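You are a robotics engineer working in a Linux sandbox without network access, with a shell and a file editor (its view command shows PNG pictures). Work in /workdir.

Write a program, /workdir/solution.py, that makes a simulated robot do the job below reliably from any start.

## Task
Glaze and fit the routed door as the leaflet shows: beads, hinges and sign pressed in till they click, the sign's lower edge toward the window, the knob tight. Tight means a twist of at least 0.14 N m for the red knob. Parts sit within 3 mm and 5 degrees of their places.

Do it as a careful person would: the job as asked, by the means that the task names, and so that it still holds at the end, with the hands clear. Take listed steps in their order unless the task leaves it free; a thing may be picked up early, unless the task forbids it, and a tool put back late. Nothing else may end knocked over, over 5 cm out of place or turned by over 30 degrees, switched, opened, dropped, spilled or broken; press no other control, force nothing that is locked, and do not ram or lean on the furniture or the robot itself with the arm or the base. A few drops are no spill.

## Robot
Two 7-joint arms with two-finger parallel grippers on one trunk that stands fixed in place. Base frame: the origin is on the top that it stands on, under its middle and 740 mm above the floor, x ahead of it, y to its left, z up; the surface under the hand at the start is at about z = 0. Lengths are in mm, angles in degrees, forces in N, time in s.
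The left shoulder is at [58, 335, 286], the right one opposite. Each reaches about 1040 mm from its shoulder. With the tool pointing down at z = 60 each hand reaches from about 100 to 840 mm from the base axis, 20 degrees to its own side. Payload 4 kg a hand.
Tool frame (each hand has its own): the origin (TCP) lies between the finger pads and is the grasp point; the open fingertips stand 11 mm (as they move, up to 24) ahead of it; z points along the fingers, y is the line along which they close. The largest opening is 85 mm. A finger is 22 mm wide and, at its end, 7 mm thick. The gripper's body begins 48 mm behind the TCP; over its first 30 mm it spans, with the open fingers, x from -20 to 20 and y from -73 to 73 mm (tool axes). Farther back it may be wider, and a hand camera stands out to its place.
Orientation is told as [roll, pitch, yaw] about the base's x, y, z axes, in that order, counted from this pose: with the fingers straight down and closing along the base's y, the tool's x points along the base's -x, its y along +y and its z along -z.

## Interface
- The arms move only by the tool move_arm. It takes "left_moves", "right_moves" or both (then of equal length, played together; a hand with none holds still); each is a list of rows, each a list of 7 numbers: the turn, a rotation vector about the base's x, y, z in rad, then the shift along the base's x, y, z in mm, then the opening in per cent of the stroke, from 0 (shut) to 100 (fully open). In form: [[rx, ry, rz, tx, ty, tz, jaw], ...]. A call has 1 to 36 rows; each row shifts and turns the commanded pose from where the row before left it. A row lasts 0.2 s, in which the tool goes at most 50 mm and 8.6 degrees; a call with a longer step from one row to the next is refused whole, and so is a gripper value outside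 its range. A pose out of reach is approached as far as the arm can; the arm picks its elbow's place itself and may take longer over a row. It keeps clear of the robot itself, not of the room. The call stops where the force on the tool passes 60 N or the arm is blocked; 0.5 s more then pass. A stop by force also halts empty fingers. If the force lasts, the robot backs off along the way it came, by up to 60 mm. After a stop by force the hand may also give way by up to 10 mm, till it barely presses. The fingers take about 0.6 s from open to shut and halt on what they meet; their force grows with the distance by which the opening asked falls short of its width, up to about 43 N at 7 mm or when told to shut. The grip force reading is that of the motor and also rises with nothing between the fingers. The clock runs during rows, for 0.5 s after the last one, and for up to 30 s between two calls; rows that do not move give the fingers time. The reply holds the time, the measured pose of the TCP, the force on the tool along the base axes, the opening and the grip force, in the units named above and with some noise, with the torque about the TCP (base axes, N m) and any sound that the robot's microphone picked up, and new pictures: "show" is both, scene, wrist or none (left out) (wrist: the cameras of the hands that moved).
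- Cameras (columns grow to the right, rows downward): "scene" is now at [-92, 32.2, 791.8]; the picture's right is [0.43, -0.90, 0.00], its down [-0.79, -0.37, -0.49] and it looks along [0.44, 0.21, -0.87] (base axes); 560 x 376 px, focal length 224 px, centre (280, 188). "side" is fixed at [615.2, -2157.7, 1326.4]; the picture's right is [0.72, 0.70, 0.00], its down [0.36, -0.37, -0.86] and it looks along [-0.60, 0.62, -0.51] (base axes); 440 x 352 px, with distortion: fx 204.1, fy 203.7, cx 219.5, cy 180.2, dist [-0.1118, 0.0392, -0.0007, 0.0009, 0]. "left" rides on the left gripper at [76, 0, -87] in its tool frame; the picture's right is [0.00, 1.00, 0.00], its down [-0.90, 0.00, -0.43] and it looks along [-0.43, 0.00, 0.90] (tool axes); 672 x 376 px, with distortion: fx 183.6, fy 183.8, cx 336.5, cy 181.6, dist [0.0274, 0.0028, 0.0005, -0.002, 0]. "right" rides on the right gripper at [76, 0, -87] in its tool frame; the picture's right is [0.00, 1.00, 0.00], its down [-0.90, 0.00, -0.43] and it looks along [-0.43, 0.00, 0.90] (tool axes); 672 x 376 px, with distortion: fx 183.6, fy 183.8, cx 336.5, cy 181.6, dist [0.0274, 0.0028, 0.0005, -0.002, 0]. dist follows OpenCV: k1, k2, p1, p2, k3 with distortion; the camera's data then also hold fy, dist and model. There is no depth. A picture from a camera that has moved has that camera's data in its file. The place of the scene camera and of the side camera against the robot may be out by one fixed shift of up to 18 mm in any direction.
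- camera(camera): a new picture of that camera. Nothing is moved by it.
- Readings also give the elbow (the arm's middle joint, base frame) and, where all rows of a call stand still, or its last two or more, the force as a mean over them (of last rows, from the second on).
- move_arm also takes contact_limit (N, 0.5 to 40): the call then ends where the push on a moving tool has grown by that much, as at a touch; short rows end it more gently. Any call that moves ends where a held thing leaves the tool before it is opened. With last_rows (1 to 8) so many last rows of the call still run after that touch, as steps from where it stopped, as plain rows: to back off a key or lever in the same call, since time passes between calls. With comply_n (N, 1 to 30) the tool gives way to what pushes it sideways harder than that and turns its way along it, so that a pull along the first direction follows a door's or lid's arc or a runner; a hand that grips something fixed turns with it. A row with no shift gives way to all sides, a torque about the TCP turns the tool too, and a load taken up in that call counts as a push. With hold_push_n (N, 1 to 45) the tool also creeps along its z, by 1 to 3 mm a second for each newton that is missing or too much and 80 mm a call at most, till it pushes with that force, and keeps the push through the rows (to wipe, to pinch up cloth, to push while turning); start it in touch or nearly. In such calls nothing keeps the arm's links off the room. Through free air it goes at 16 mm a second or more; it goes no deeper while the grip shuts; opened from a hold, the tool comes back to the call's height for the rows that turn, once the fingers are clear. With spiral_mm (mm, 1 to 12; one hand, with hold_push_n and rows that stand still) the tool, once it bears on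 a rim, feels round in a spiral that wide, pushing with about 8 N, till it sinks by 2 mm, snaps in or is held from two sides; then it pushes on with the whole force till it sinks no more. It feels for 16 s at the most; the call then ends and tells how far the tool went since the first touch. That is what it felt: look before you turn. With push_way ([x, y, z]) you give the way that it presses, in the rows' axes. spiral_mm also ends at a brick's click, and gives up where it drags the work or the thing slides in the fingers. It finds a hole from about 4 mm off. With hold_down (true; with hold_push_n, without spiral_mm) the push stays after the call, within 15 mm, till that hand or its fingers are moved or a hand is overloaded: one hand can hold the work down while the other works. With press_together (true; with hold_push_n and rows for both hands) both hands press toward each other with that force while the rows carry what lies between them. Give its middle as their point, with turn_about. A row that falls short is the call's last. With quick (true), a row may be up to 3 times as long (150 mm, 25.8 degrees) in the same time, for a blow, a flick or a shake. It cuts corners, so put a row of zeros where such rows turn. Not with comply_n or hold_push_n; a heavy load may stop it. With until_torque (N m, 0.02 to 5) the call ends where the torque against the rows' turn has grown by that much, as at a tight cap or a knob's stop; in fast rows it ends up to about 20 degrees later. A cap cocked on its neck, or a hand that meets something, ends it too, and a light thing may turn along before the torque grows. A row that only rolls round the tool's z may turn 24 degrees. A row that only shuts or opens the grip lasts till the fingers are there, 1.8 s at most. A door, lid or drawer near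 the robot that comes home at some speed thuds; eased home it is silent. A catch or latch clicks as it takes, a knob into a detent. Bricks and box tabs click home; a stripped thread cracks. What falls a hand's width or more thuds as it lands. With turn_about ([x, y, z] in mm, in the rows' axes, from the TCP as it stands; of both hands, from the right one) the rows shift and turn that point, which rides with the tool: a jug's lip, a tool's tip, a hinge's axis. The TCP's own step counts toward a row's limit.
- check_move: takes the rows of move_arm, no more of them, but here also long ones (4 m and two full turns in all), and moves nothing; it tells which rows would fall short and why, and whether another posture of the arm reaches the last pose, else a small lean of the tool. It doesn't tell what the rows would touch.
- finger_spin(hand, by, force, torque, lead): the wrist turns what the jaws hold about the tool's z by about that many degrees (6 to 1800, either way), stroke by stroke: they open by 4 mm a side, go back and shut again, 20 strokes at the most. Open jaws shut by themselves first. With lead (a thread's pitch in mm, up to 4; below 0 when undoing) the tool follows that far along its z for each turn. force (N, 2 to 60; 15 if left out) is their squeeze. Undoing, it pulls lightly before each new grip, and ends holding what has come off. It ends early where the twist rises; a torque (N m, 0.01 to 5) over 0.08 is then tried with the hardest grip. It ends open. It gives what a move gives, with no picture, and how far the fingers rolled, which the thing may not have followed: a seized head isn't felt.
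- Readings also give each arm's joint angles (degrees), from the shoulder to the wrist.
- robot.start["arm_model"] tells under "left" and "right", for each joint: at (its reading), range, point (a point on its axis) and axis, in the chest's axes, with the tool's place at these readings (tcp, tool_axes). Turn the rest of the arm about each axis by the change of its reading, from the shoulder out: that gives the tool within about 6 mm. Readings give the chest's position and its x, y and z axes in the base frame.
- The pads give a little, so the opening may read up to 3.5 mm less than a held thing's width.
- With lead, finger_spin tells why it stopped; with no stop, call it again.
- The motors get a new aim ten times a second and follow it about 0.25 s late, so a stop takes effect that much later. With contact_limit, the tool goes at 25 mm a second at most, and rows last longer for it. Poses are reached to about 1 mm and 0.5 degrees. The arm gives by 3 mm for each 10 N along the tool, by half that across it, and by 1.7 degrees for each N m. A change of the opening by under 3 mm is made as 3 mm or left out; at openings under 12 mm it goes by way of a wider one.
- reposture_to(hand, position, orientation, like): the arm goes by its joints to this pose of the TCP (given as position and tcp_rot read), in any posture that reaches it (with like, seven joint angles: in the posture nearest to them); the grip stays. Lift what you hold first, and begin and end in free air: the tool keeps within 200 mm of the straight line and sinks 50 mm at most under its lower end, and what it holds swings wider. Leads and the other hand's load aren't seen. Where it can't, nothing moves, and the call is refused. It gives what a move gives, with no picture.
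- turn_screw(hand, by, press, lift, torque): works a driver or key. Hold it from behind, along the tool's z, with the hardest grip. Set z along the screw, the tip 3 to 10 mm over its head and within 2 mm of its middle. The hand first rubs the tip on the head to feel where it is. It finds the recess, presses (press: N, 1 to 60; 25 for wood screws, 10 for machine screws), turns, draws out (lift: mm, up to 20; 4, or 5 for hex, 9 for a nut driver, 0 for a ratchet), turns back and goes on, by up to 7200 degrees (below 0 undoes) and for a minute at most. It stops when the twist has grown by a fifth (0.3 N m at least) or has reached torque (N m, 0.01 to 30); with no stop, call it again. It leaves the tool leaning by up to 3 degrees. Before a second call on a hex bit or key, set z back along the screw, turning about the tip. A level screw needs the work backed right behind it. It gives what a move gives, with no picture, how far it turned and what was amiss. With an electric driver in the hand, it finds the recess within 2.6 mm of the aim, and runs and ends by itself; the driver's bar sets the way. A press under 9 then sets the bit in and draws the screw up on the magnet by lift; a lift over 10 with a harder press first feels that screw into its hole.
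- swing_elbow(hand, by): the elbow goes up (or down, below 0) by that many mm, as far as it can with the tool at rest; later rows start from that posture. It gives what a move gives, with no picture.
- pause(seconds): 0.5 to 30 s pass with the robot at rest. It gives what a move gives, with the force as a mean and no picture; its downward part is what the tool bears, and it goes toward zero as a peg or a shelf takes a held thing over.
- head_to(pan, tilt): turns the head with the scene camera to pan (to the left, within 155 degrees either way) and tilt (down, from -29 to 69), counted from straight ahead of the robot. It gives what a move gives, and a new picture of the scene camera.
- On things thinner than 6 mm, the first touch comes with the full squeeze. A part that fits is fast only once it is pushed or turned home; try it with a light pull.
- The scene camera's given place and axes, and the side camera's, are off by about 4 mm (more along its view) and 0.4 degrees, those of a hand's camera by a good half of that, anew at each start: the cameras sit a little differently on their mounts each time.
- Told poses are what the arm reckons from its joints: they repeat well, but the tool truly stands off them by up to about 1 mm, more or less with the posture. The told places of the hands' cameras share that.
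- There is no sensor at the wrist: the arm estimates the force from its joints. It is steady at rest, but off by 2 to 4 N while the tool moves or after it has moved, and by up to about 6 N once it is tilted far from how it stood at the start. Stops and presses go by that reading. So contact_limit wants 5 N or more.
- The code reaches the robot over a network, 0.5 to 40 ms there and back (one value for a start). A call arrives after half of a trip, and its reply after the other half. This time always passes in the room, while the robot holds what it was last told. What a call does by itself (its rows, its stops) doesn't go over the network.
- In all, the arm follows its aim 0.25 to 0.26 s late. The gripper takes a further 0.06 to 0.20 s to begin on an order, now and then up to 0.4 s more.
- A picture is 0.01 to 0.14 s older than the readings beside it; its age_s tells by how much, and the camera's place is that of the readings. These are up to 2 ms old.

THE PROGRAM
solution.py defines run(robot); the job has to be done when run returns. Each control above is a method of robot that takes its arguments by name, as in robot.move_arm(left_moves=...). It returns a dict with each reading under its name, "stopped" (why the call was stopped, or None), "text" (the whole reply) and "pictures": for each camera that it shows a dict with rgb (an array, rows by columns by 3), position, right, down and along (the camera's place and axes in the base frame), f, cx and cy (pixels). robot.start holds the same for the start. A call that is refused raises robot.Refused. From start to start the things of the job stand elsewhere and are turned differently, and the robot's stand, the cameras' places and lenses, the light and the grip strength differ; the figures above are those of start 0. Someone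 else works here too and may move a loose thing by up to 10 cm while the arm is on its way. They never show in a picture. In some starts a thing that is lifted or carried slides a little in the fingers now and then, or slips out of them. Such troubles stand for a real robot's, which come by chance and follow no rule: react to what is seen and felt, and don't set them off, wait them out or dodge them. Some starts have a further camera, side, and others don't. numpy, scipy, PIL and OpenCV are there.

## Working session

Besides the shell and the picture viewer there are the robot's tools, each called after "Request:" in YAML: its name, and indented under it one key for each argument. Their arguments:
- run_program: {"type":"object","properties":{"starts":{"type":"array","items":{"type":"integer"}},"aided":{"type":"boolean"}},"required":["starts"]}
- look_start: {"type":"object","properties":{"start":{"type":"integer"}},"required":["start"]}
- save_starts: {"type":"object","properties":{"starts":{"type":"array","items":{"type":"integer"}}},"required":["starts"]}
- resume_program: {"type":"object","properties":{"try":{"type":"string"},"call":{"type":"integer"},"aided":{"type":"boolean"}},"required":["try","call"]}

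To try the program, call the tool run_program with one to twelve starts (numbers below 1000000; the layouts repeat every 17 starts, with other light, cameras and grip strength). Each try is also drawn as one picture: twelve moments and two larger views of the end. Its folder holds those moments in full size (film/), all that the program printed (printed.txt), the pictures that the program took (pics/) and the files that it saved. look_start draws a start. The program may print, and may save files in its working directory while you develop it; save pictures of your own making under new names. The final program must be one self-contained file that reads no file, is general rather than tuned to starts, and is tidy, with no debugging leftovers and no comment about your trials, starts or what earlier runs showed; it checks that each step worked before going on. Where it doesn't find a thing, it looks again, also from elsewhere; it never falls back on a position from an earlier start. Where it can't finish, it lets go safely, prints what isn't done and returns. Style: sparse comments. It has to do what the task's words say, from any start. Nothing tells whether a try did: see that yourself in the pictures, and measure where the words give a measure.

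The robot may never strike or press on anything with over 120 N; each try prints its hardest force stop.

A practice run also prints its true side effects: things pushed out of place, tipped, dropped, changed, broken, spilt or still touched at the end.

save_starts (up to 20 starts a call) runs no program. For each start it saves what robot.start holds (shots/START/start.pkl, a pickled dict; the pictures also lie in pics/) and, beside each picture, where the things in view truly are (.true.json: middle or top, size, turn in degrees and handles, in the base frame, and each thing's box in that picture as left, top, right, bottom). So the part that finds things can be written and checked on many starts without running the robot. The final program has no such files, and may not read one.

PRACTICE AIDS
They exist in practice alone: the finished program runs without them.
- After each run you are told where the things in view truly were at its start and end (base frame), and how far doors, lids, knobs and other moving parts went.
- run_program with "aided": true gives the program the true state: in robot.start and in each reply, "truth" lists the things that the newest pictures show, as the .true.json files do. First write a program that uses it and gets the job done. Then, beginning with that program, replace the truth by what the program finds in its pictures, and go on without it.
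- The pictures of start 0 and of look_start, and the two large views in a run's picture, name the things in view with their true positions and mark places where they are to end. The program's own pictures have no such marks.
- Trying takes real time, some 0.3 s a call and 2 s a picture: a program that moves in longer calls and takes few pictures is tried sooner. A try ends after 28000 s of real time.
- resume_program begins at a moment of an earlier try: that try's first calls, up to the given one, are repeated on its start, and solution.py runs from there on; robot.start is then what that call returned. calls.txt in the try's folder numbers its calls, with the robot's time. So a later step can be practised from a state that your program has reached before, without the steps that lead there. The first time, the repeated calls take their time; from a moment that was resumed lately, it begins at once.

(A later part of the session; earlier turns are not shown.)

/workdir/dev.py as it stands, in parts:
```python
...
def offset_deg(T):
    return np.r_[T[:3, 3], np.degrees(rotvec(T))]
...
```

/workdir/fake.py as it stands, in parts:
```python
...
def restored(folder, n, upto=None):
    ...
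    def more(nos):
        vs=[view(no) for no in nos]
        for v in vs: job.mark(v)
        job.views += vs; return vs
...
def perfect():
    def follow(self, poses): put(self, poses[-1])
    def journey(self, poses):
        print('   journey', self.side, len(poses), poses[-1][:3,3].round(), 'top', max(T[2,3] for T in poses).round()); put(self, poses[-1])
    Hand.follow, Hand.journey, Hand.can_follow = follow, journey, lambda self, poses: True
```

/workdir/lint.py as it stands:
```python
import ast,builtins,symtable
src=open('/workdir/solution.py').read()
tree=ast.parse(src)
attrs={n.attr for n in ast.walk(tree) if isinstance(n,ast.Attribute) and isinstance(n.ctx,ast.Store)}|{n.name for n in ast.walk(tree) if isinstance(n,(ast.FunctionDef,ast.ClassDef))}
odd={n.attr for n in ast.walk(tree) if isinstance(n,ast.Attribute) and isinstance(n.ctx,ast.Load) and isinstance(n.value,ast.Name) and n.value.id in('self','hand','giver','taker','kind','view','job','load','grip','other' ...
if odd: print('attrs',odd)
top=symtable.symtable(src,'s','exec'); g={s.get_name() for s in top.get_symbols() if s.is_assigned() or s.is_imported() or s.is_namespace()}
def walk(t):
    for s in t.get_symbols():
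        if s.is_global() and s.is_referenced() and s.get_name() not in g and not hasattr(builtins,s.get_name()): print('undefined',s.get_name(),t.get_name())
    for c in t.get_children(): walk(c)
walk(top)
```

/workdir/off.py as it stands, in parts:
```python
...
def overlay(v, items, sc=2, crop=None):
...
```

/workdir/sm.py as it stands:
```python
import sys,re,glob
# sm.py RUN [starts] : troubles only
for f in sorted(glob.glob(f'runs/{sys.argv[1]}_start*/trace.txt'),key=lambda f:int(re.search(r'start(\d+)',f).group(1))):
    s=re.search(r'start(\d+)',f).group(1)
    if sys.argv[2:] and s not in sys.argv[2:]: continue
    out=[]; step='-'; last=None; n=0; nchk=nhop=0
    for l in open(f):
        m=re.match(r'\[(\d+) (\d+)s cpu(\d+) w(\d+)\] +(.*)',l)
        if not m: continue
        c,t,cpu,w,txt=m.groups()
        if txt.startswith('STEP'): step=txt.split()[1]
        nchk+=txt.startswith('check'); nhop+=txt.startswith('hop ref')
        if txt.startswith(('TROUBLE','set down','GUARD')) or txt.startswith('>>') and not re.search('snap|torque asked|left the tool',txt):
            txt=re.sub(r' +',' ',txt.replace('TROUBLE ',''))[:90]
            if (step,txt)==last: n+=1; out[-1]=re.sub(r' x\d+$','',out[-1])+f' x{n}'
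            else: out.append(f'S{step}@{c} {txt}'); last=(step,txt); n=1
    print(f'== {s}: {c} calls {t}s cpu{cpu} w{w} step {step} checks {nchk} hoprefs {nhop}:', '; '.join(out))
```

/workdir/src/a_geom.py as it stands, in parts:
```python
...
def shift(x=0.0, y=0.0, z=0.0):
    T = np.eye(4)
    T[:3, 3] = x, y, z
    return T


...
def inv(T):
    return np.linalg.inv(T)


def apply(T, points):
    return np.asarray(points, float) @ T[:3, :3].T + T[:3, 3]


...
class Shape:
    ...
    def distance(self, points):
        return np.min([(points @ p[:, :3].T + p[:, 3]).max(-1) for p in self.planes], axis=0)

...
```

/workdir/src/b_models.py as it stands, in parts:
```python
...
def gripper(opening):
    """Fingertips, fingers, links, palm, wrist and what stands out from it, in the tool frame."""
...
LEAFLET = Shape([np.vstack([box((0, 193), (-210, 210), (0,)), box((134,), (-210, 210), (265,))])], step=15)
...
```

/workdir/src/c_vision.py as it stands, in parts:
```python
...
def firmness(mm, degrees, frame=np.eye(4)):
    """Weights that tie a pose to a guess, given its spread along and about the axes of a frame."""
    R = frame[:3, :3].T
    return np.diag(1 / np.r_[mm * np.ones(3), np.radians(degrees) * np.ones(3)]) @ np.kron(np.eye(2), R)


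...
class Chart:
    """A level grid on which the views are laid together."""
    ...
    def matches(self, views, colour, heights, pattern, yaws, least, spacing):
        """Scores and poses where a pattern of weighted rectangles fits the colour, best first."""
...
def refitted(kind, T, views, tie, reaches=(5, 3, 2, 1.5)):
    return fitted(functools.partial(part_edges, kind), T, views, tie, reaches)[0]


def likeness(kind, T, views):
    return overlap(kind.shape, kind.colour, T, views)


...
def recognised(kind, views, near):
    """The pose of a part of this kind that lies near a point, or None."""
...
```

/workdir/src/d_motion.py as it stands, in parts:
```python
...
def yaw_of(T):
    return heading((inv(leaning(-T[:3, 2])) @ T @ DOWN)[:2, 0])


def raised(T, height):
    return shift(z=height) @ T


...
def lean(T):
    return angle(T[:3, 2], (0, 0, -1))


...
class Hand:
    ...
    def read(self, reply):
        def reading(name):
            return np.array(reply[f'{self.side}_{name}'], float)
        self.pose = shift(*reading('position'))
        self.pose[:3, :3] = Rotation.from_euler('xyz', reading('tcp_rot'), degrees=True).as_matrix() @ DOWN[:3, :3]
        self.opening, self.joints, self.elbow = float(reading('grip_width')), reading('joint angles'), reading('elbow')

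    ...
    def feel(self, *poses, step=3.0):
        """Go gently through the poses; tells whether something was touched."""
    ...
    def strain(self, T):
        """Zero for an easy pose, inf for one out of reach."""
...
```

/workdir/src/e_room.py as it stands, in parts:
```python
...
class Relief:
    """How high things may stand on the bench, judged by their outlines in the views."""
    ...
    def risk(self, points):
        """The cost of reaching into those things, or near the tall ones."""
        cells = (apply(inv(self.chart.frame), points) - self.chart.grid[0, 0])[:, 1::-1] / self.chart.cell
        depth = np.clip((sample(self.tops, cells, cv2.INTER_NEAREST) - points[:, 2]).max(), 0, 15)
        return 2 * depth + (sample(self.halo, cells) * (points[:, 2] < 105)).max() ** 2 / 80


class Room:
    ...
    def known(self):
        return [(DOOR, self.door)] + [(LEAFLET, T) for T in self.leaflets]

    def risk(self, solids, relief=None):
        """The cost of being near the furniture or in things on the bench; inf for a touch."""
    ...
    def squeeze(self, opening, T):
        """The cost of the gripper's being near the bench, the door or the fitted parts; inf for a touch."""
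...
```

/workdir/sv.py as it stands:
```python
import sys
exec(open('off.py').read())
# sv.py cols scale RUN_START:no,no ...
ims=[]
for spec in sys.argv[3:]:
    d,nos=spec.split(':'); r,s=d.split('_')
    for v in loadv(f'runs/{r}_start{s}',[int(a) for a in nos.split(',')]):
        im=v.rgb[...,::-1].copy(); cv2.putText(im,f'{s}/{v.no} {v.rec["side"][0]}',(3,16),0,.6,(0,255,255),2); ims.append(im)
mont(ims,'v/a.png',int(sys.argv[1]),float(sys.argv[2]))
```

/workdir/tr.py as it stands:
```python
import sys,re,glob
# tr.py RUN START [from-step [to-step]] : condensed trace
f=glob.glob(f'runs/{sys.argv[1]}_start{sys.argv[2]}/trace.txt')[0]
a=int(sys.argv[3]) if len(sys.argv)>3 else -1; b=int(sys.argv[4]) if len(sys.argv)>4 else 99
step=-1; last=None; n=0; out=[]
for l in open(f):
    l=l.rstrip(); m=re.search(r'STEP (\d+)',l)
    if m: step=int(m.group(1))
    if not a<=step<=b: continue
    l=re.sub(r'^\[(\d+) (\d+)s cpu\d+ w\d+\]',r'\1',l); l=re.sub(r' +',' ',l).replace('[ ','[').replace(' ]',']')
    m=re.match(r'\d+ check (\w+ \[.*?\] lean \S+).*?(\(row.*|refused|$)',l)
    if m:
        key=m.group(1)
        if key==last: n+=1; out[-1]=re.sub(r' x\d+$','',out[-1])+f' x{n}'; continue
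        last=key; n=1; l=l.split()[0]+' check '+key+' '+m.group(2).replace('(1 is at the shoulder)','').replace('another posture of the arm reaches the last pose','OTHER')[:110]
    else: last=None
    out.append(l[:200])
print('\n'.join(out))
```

```bash
cd /workdir; cat > t18.py <<'E'
exec(open('fake.py').read()); perfect()
for folder,n,nos,pt in (('026_start10',1,[16,17,18],(286,29,5)),('026_start5',1,[16,17,18],(178,350,5)),('026_start6',3,[33,34,35],(600,-98,5))):
    job,(kind,tg),more=restored(folder,n); vs=more(nos); part=recognised(kind,vs,np.array(pt,float))
    relief = Relief(Chart(shift(*part[:2, 3]), (-180, 180), (-180, 180), 2.5), vs, job.views, job.room.known() + [(kind.body, part)])
    print(folder, 'leaflet',[apply(inv(T),part[:3,3]) for T in job.room.leaflets], job.room.walls)
    for hand in job.hands:
        o=[]
        for twin,grip in itertools.product(kind.twins,kind.grips):
            T=part@twin@grip.tool
            if lean(T)<50: o.append((round(hand.strain(T),1),round(hand.strain(raised(T,60)),1),round(job.room.squeeze(31,T),1),round(job.room.risk([(gripper(31),T)],relief),1),grip.offset,round(lean(T))))
        o.sort(key=lambda r:sum(r[:4])); print(hand.side,[tuple(map(float,r)) for r in o[:5]])
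E
python3 t18.py 2>&1 | cut -c1-330
```

```text
<string>:1024: RuntimeWarning: overflow encountered in multiply
026_start10 leaflet [array([-249.86, -200.55,    5.41]), array([-289.35,  667.42,    5.41])] [(array([1., 0., 0.]), np.float64(742.237470191772)), (array([-0.,  1.,  0.]), np.float64(833.5859554924192))]
left [(0.0, 0.0, inf, 0.0, -36.0, 0.0), (0.0, 0.0, inf, 0.0, -36.0, 0.0), (0.0, 0.0, inf, 0.0, 36.0, 0.0), (0.0, 0.0, inf, 0.0, 36.0, 0.0), (0.0, 0.0, inf, 0.0, -56.0, 0.0)]
right [(0.0, 0.0, inf, 0.0, -36.0, 0.0), (0.0, 0.0, inf, 0.0, -36.0, 0.0), (0.0, 0.0, inf, 0.0, 36.0, 0.0), (0.0, 0.0, inf, 0.0, 36.0, 0.0), (0.0, 0.0, inf, 0.0, -56.0, 0.0)]
026_start5 leaflet [array([-338.38,   85.58,    5.5 ]), array([-357.4 ,  957.75,    5.5 ])] [(array([ 1.,  0., -0.]), np.float64(737.1643384534661)), (array([-0.,  1.,  0.]), np.float64(933.8269633783609))]
left [(inf, inf, inf, inf, -36.0, 12.0), (inf, inf, inf, inf, -36.0, 12.0), (inf, inf, inf, inf, 36.0, 12.0), (inf, inf, inf, inf, 36.0, 12.0), (inf, inf, inf, inf, -56.0, 12.0)]
right [(inf, inf, inf, inf, -36.0, 12.0), (0.0, 0.0, inf, inf, -36.0, 12.0), (inf, inf, inf, inf, 36.0, 12.0), (inf, inf, inf, inf, 36.0, 12.0), (inf, inf, inf, inf, -56.0, 12.0)]
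026_start6 leaflet [array([  95.1 , -260.36,    5.45]), array([ 29.33, 612.39,   5.45])] [(array([ 1., -0., -0.]), np.float64(740.6490798185266)), (array([0., 1., 0.]), np.float64(829.5245265854871))]
left [(2.2, inf, 0.0, inf, -34.0, 0.0), (3.5, inf, 0.0, inf, -34.0, 0.0), (0.0, 0.0, 0.0, inf, 34.0, 0.0), (1.1, 1.1, 0.0, inf, 34.0, 0.0), (inf, inf, 0.0, inf, -34.0, 6.0)]
right [(0.0, 0.0, 0.0, inf, -34.0, 0.0), (0.8, 0.8, 0.0, inf, -34.0, 0.0), (0.0, 0.0, 0.0, inf, 34.0, 0.0), (0.5, 0.5, 0.0, inf, 34.0, 0.0), (0.0, 0.0, 0.0, inf, -34.0, 6.0)]
```

```bash
cd /workdir; python3 tr.py 026 15 3 3 | cut -c1-260 | head -36; python3 sv.py 3 0.65 026_5:16,17,18
```

```text
237 STEP 3 short bead
254 found short bead [306.08 -205.66 5.5] [-22.21 -115.35 115.35] like 0.96 [34, 35, 36] 3.30
254 pick left cost 33.51 lean 12.00 offset 34 fits False
260 check left [261.16 -187.7 71.98] lean 12.00 (row 28: the arm would meet the other arm; short by 9.0 mm and 1.0 degrees; no clear posture reaches the last 
260 pick left cost 33.51 lean 12.00 offset -34 fits False
261 check left [261.16 -187.7 71.98] lean 12.00 (row 28: the arm would meet the other arm; short by 9.0 mm and 1.0 degrees; no clear posture reaches the last 
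261 pick left cost 34.11 lean 6.00 offset -34 fits False
266 swivel left 50.78 [41. 61. -60. 84. 61. 67. 90.]
268 pregrasp 37 [-0.21 -0.38 0.07 0.01 0.03 0.01] like 0.92 0.94
271 shut 16.90 off [-0.47 -0.5 -0.12]
271 handover [230. 140. 95.] offset 0 pitch 6.00
272 check right [315.53 -74.47 300.] lean 0.00 (row 2: the arm would meet the other arm; short by 35.0 mm and 6.0 degrees; no clear posture reaches the last  x4
275 handover [230. 140. 95.] offset 0 pitch 6.00
276 check right [315.53 -74.47 300.] lean 0.00 (row 2: the arm would meet the other arm; short by 35.0 mm and 6.0 degrees; no clear posture reaches the last  x4
279 handover [230. 140. 95.] offset 0 pitch 6.00
280 check right [315.53 -74.47 300.] lean 0.00 (row 2: the arm would meet the other arm; short by 35.0 mm and 6.0 degrees; no clear posture reaches the last  x4
283 handover [230. 140. 95.] offset 0 pitch 6.00
284 check right [315.53 -74.47 300.] lean 0.00 (row 2: the arm would meet the other arm; short by 35.0 mm and 6.0 degrees; no clear posture reaches the last  x4
287 handover [300. 140. 95.] offset 0 pitch 6.00
287 handover [300. 140. 95.] offset 0 pitch 6.00
287 handover [300. 140. 95.] offset 0 pitch 6.00
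287 handover [300. 140. 95.] offset 0 pitch 6.00
287 set down
288 check right [315.53 -74.47 300.] lean 0.00 (row 2: the arm would meet the other arm; short by 35.0 mm and 6.0 degrees; no clear posture reaches the last  x4
291 set down
292 check right [315.53 -74.47 300.] lean 0.00 (row 2: the arm would meet the other arm; short by 35.0 mm and 6.0 degrees; no clear posture reaches the last  x4
295 TROUBLE found no way on with the part in hand
295 handover [230. 140. 95.] offset 0 pitch 6.00
296 check right [315.53 -74.47 300.] lean 0.00 (row 2: the arm would meet the other arm; short by 35.0 mm and 6.0 degrees; no clear posture reaches the last  x4
299 handover [230. 140. 95.] offset 0 pitch 6.00
300 check right [315.53 -74.47 300.] lean 0.00 (row 2: the arm would meet the other arm; short by 35.0 mm and 6.0 degrees; no clear posture reaches the last  x4
303 handover [230. 140. 95.] offset 0 pitch 6.00
304 check right [315.53 -74.47 300.] lean 0.00 (row 2: the arm would meet the other arm; short by 35.0 mm and 6.0 degrees; no clear posture reaches the last  x4
307 handover [230. 140. 95.] offset 0 pitch 6.00
308 check right [315.53 -74.47 300.] lean 0.00 (row 2: the arm would meet the other arm; short by 35.0 mm and 6.0 degrees; no clear posture reaches the last  x4
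311 handover [300. 140. 95.] offset 0 pitch 6.00
```

View /workdir/v/a.png

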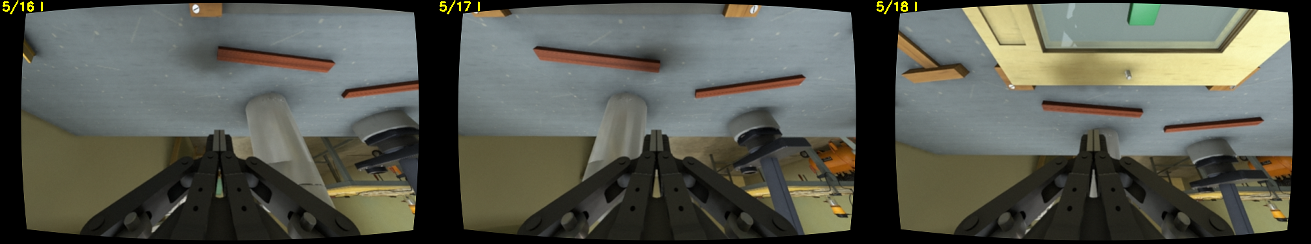

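```bash
cd /workdir; cat > t18.py <<'E'
exec(open('fake.py').read()); perfect()
job,(kind,tg),more=restored('026_start6',3); vs=more([33,34,35]); part=recognised(kind,vs,np.array((600,-98,5.)))
r=job.room; print([offset_deg(T) for T in r.leaflets]); seen=set()
for twin,grip in itertools.product(kind.twins,kind.grips):
    T=part@twin@grip.tool
    if lean(T)<50 and T[1,3]<-100 and twin is kind.twins[0]:
        c=apply(T,gripper(31).cloud); d=LEAFLET.distance(apply(inv(r.leaflets[0]),c)); w=r.walls[0][1]-c@r.walls[0][0]-np.where(c[:,2]>280,65,0)
        print(T[:3,3].round(),T[:3,2].round(2),round(yaw_of(T)),'leaf',d.min().round(),c[d.argmin()].round(),'wall',w.min().round(),c[w.argmin()].round())
E
python3 t18.py 2>&1 | cut -c1-200; python3 sv.py 2 1 026_6:33,35
```

```text
[array([518.93, 166.67,   0.05,   0.  ,   0.  ,  -3.09]), array([ 537.48, -708.36,    0.05,    0.  ,    0.  ,   -3.09])]
[ 633. -105.   26.] [-0.  0. -1.] 168 leaf -15.0 [628. -35. 124.] wall -5.0 [ 680. -115.  381.]
[ 633. -105.   26.] [-0.  0. -1.] -12 leaf -15.0 [628. -35. 124.] wall -5.0 [ 680. -115.  381.]
[ 636. -106.   27.] [-0.1   0.02 -0.99] 168 leaf -13.0 [639. -37. 107.] wall -43.0 [ 719. -123.  375.]
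[ 636. -106.   27.] [-0.1   0.02 -0.99] -12 leaf -13.0 [639. -37. 107.] wall -43.0 [ 719. -123.  375.]
[ 631. -105.   27.] [ 0.1  -0.02 -0.99] 168 leaf -17.0 [616. -32. 123.] wall 18.0 [ 723. -108.  119.]
[ 631. -105.   27.] [ 0.1  -0.02 -0.99] -12 leaf -17.0 [616. -32. 123.] wall 27.0 [ 648. -108.  296.]
[ 638. -106.   28.] [-0.2   0.04 -0.98] 168 leaf -12.0 [649. -39. 108.] wall -81.0 [ 756. -130.  365.]
[ 638. -106.   28.] [-0.2   0.04 -0.98] -12 leaf -12.0 [649. -39. 108.] wall -81.0 [ 756. -130.  365.]
[ 628. -104.   28.] [ 0.2  -0.04 -0.98] 168 leaf -18.0 [604. -30. 120.] wall 30.0 [ 710. -106.  129.]
[ 628. -104.   28.] [ 0.2  -0.04 -0.98] -12 leaf -18.0 [604. -30. 120.] wall 57.0 [ 618. -102.  297.]
[ 640. -107.   28.] [-0.3   0.06 -0.95] 168 leaf -10.0 [660. -41. 108.] wall -117.0 [ 793. -138.  351.]
[ 640. -107.   28.] [-0.3   0.06 -0.95] -12 leaf -10.0 [660. -41. 108.] wall -117.0 [ 793. -138.  351.]
[ 626. -104.   28.] [ 0.3  -0.06 -0.95] 168 leaf -20.0 [592. -27. 116.] wall 43.0 [ 697. -103.  137.]
[ 626. -104.   28.] [ 0.3  -0.06 -0.95] -12 leaf -20.0 [592. -27. 116.] wall 84.0 [657. -94. 122.]
[ 644. -107.   29.] [-0.43  0.09 -0.9 ] 168 leaf -4.0 [668. -48.  94.] wall -163.0 [ 838. -147.  327.]
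[ 644. -107.   29.] [-0.43  0.09 -0.9 ] -12 leaf -4.0 [668. -48.  94.] wall -163.0 [ 838. -147.  327.]
[ 623. -103.   29.] [ 0.43 -0.09 -0.9 ] 168 leaf -21.0 [586. -26.  90.] wall 62.0 [679. -99. 146.]
[ 623. -103.   29.] [ 0.43 -0.09 -0.9 ] -12 leaf -21.0 [586. -26.  90.] wall 94.0 [647. -85.  12.]
[ 647. -108.   28.] [-0.56  0.11 -0.82] 168 leaf 1.0 [681. -50.  90.] wall -209.0 [ 885. -157.  291.]
[ 647. -108.   28.] [-0.56  0.11 -0.82] -12 leaf 1.0 [681. -50.  90.] wall -209.0 [ 885. -157.  291.]
[ 620. -102.   28.] [ 0.56 -0.11 -0.82] 168 leaf -22.0 [582. -25.  87.] wall 84.0 [657. -95. 153.]
[ 620. -102.   28.] [ 0.56 -0.11 -0.82] -12 leaf -22.0 [582. -25.  87.] wall 95.0 [646. -85.  15.]
```

View /workdir/v/a.png

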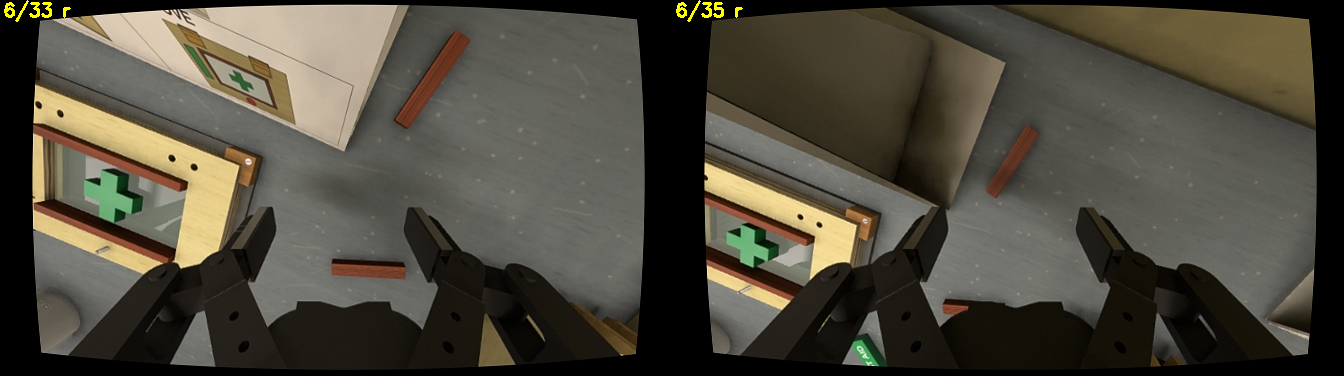

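```bash
cd /workdir; f(){ echo "-- $1"; python3 tr.py 026 $1 | grep -v swivel | awk -v a=$2 -v b=$3 '$1>=a && $1<=b' | cut -c1-140; }; f 2 295 345; f 12 262 288; f 4 590 640; f 7 62 80; f 7 472 482; f 8 465 474; f 1 420 470
```

```text
-- 2
299 swung 49 [-0.25 -0.09 0.21 0.02 0.33 -0.01] like [np.float64(0.9), np.float64(0.97)]
301 pregrasp 51 [1.14 -0.05 0.16 -0.01 0.02 0.04] like 0.90 0.91
304 shut 10.60 off [-0.06 0.21 0.37]
320 in hand 52 [0. 0.02 -0.03] like 0.89 0.90
320 door [0.99 2.69 -0.27] 0.11
322 in -1 [-0.04 -0.55 -0.62 -0.1 -0.02 0.01]
323 TROUBLE the short bead did not go in
323 set down
338 found short bead [351.05 88.74 32.5] [-0. -0. 149.9] like 0.91 [53, 54, 55] 1.43
338 pick right cost 0.05 lean 0.00 offset 0 fits True
341 pregrasp 56 [0.04 0.03 -0.01 -0.01 0. -0.31] like 0.93 0.91
344 shut 11.00 off [0.31 0.18 0.78]
-- 12
263 pregrasp 38 [-0.33 0.11 -0.22 -0.09 0.01 0.81] like 0.94 0.92
266 shut 10.90 off [0.23 0.64 0.19]
284 in hand 39 [-0. 0.02 1.02] like 0.88 0.88
284 door [-0.83 0.04 0.2] 0.08
286 in 1 [-0.08 0.32 0.15 -0.2 -0.02 -0.]
287 TROUBLE the short bead did not go in
287 set down
-- 4
590 shut 26.00 off [-0.04 0.85 0.34]
597 in hand 76 [0.01 0.02 0.32] like 0.96 0.97
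597 legibility 0.46 -0.40
597 door [2.4 -0.04 -0.05] 0.04
598 at [0. -0.39 -1.59 0.19 0. 0.06] stopped in row 8 (right hand): the force
600 >> the right tool went since the first touch: [-1.9, 0.4, 0.0]
600 at [1.91 0.8 -0.47 -1.04 -0.11 0.65]
602 at [1.97 1.1 -0.25 -0.63 0.1 0.16] stopped in row 20 (right hand): the forc
602 end [-1.92 1.56 0.73 0.59 0.1 -0.29]
609 touch 1.40
610 >> heard: snap
610 secure sign 0.30 True
611 STEP 6 hinge
629 found hinge [543.65 433.02 10.16] [3.04 24.68 -13.83] like 0.90 [77, 78, 79]
629 pick left cost 40.67 lean 0.80 offset 0 fits False
632 pregrasp 80 [0.56 0.15 0.08 -0.01 -0. 1.08] like 0.94 0.94
635 shut 48.30 off [-0.24 0.27 -0.36]
635 set down
-- 7
65 pregrasp 14 [-0.83 0.2 0.36 -0.02 0.09 -0.23] like 0.93 0.96
68 shut 66.00 off [0.27 -0.78 0.45]
73 in hand 15 [-0. 0.01 3.44] like 0.67 0.75
73 door [-0.61 0.14 -0.12] 0.14
74 at [-1.8 0.03 -4.73 -0.08 0.4 0.07] stopped in row 9 (left hand): the force
75 >> the left tool went since the first touch: [-1.5, 2.5, -5.9]
75 at [-2.35 1.33 1.97 -0.17 -1. -0.22] stopped in row 3 (left hand): it sank an
75 end [-1.41 3.34 -1.03 1. 0.1 0.26]
-- 7
473 shut 31.70 off [-0.06 -0.99 -1.39]
478 in hand 67 [-0. 0. 0.99] like 0.92 0.93
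478 door [-0.27 0.43 0.07] 0.09
479 at [1.63 -0.85 -10.7 -0.14 -0. 0.2] stopped in row 7 (left hand): the force
480 >> the left tool went since the first touch: [-2.1, 2.0, 0.1]
480 at [1.63 -3.8 -6.54 -1. 0.12 -1.67]
480 end [-2.38 2.01 6.74 -0.54 -1.17 1.47]
-- 8
471 in hand 77 [-0. 0. 2.46] like 0.76 0.80
471 door [-0.33 0.24 0.17] 0.06
472 at [0.75 -0.29 -10.49 0. 0. -0.2] stopped in row 7 (right hand): the force
473 >> the right tool went since the first touch: [-0.8, 1.3, -1.1]
473 at [1.85 1.52 -5.49 0.1 -0.2 0.6]
473 end [-1.71 1.44 5.49 -0.1 -0.2 -0.6]
-- 1
422 pregrasp 62 [-0.09 0.38 0.12 0.02 -0.11 0.] like 0.90 0.90
425 shut 48.10 off [-0.44 0.4 -0.42]
425 set down
443 found hinge [250.38 194.2 31.57] [22.79 21.57 -86.53] like 0.87 [63, 64, 65]
443 pick left cost 2.93 lean 28.40 offset 0 fits True
450 pregrasp 66 [-6.45 -0.25 3.43 -0.78 -0.03 -1.44] like 0.54 0.73
453 shut 48.40 off [0.83 0.36 -0.91]
455 TROUBLE the grip on the hinge failed
467 found hinge [250.33 169.49 34.16] [-19.55 19.39 88.9] like 0.90 [67, 68, 69]
467 pick right cost 2.66 lean 18.80 offset 0 fits True
```

```bash
cd /workdir
cat > t19.py <<'E'
exec(open('fake.py').read()); perfect()
job,(kind,tg),more=restored('026_start1',7); vs=more([63,64,65]); 
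near=np.array((250,180,30.)); part=recognised(kind,vs,near); print(offset_deg(part),likeness(kind,part,vs))
v2=more([67,68,69]); p2=recognised(kind,v2,near); print(offset_deg(p2),likeness(kind,p2,v2),likeness(kind,p2,vs), likeness(kind,refitted(kind,p2,vs,firmness(8,10)),vs))
chart = Chart(shift(*near[:2]), (-170, 170), (-170, 170), 2.5)
print([(round(float(s),2),T[:3,3]) for s,T in chart.matches(vs, kind.colour, (6, 14, 22, 32, 42), kind.pattern, kind.yaws, 0.45, 22)], apply(p2,kind.middle))
ims=[]
for v in vs:
    a=overlay(v,[(kind.shape,p2)],4,70); v.rgb=(v.masks['brass']*200)[...,None].repeat(3,2); ims.append(np.vstack([a,overlay(v,[(kind.shape,p2)],4,70)]))
cv2.imwrite('v/a.png',np.hstack(ims))
E
python3 t19.py 2>&1 | cut -c1-300
```

```text
[250.31 169.6   34.16 -19.53  19.41  88.82] 0.882058414464534
[250.32 169.5   34.16 -19.54  19.4   88.89] 0.9003789929615593 0.8793175197669579 0.8820826952526799
[(1.13, array([247.5, 177.5,  42. ])), (0.83, array([252.5, 200. ,   6. ])), (0.72, array([270., 180.,  14.])), (0.5, array([227.5, 187.5,  42. ]))] [250.2  185.66  33.81]
```

View /workdir/v/a.png

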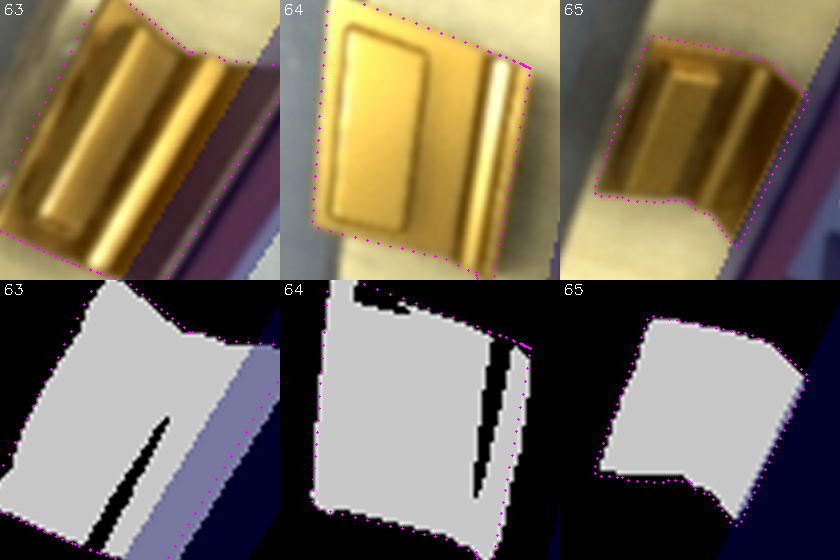

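```bash
cd /workdir; ls; wc -l src/*.py; cat ed.py mk.sh
```

```text
__pycache__
b1.py
ba_door.py
ba_hinge.py
body.py
dev.py
door_ba.npy
e1.py
ed.py
exp.py
fake.py
geo0.py
lib0.py
lint.py
mk.sh
mont.py
off.py
old
pics
runs
sfit.py
shots
sm.py
solution.py
src
start0
sv.py
t1.py
t10.py
t11.py
t12.py
t13.py
t14.py
t15.py
t16.py
t17.py
t18.py
t19.py
t2.py
t3.py
t4.py
t5.py
t6.py
t7.py
t8.py
t9.py
tr.py
v
  154 src/a_geom.py
  176 src/b_models.py
  365 src/c_vision.py
  287 src/d_motion.py
  113 src/e_room.py
  594 src/f_job.py
 1689 total
def sub(f, a, b):
    s=open(f).read(); assert s.count(a)==1, (f,a,s.count(a)); open(f,'w').write(s.replace(a,b))
def cut(f, a, b, new):
    s=open(f).read(); i=s.index(a); j=s.index(b,i); open(f,'w').write(s[:i]+new+s[j:])
A,B,C,D,E,F=[f'src/{n}.py' for n in 'a_geom b_models c_vision d_motion e_room f_job'.split()]
#!/bin/bash
# mk.sh [extra files]: build solution.py
cat src/*.py "$@" > solution.py && python3 -m py_compile solution.py
python3 lint.py
```

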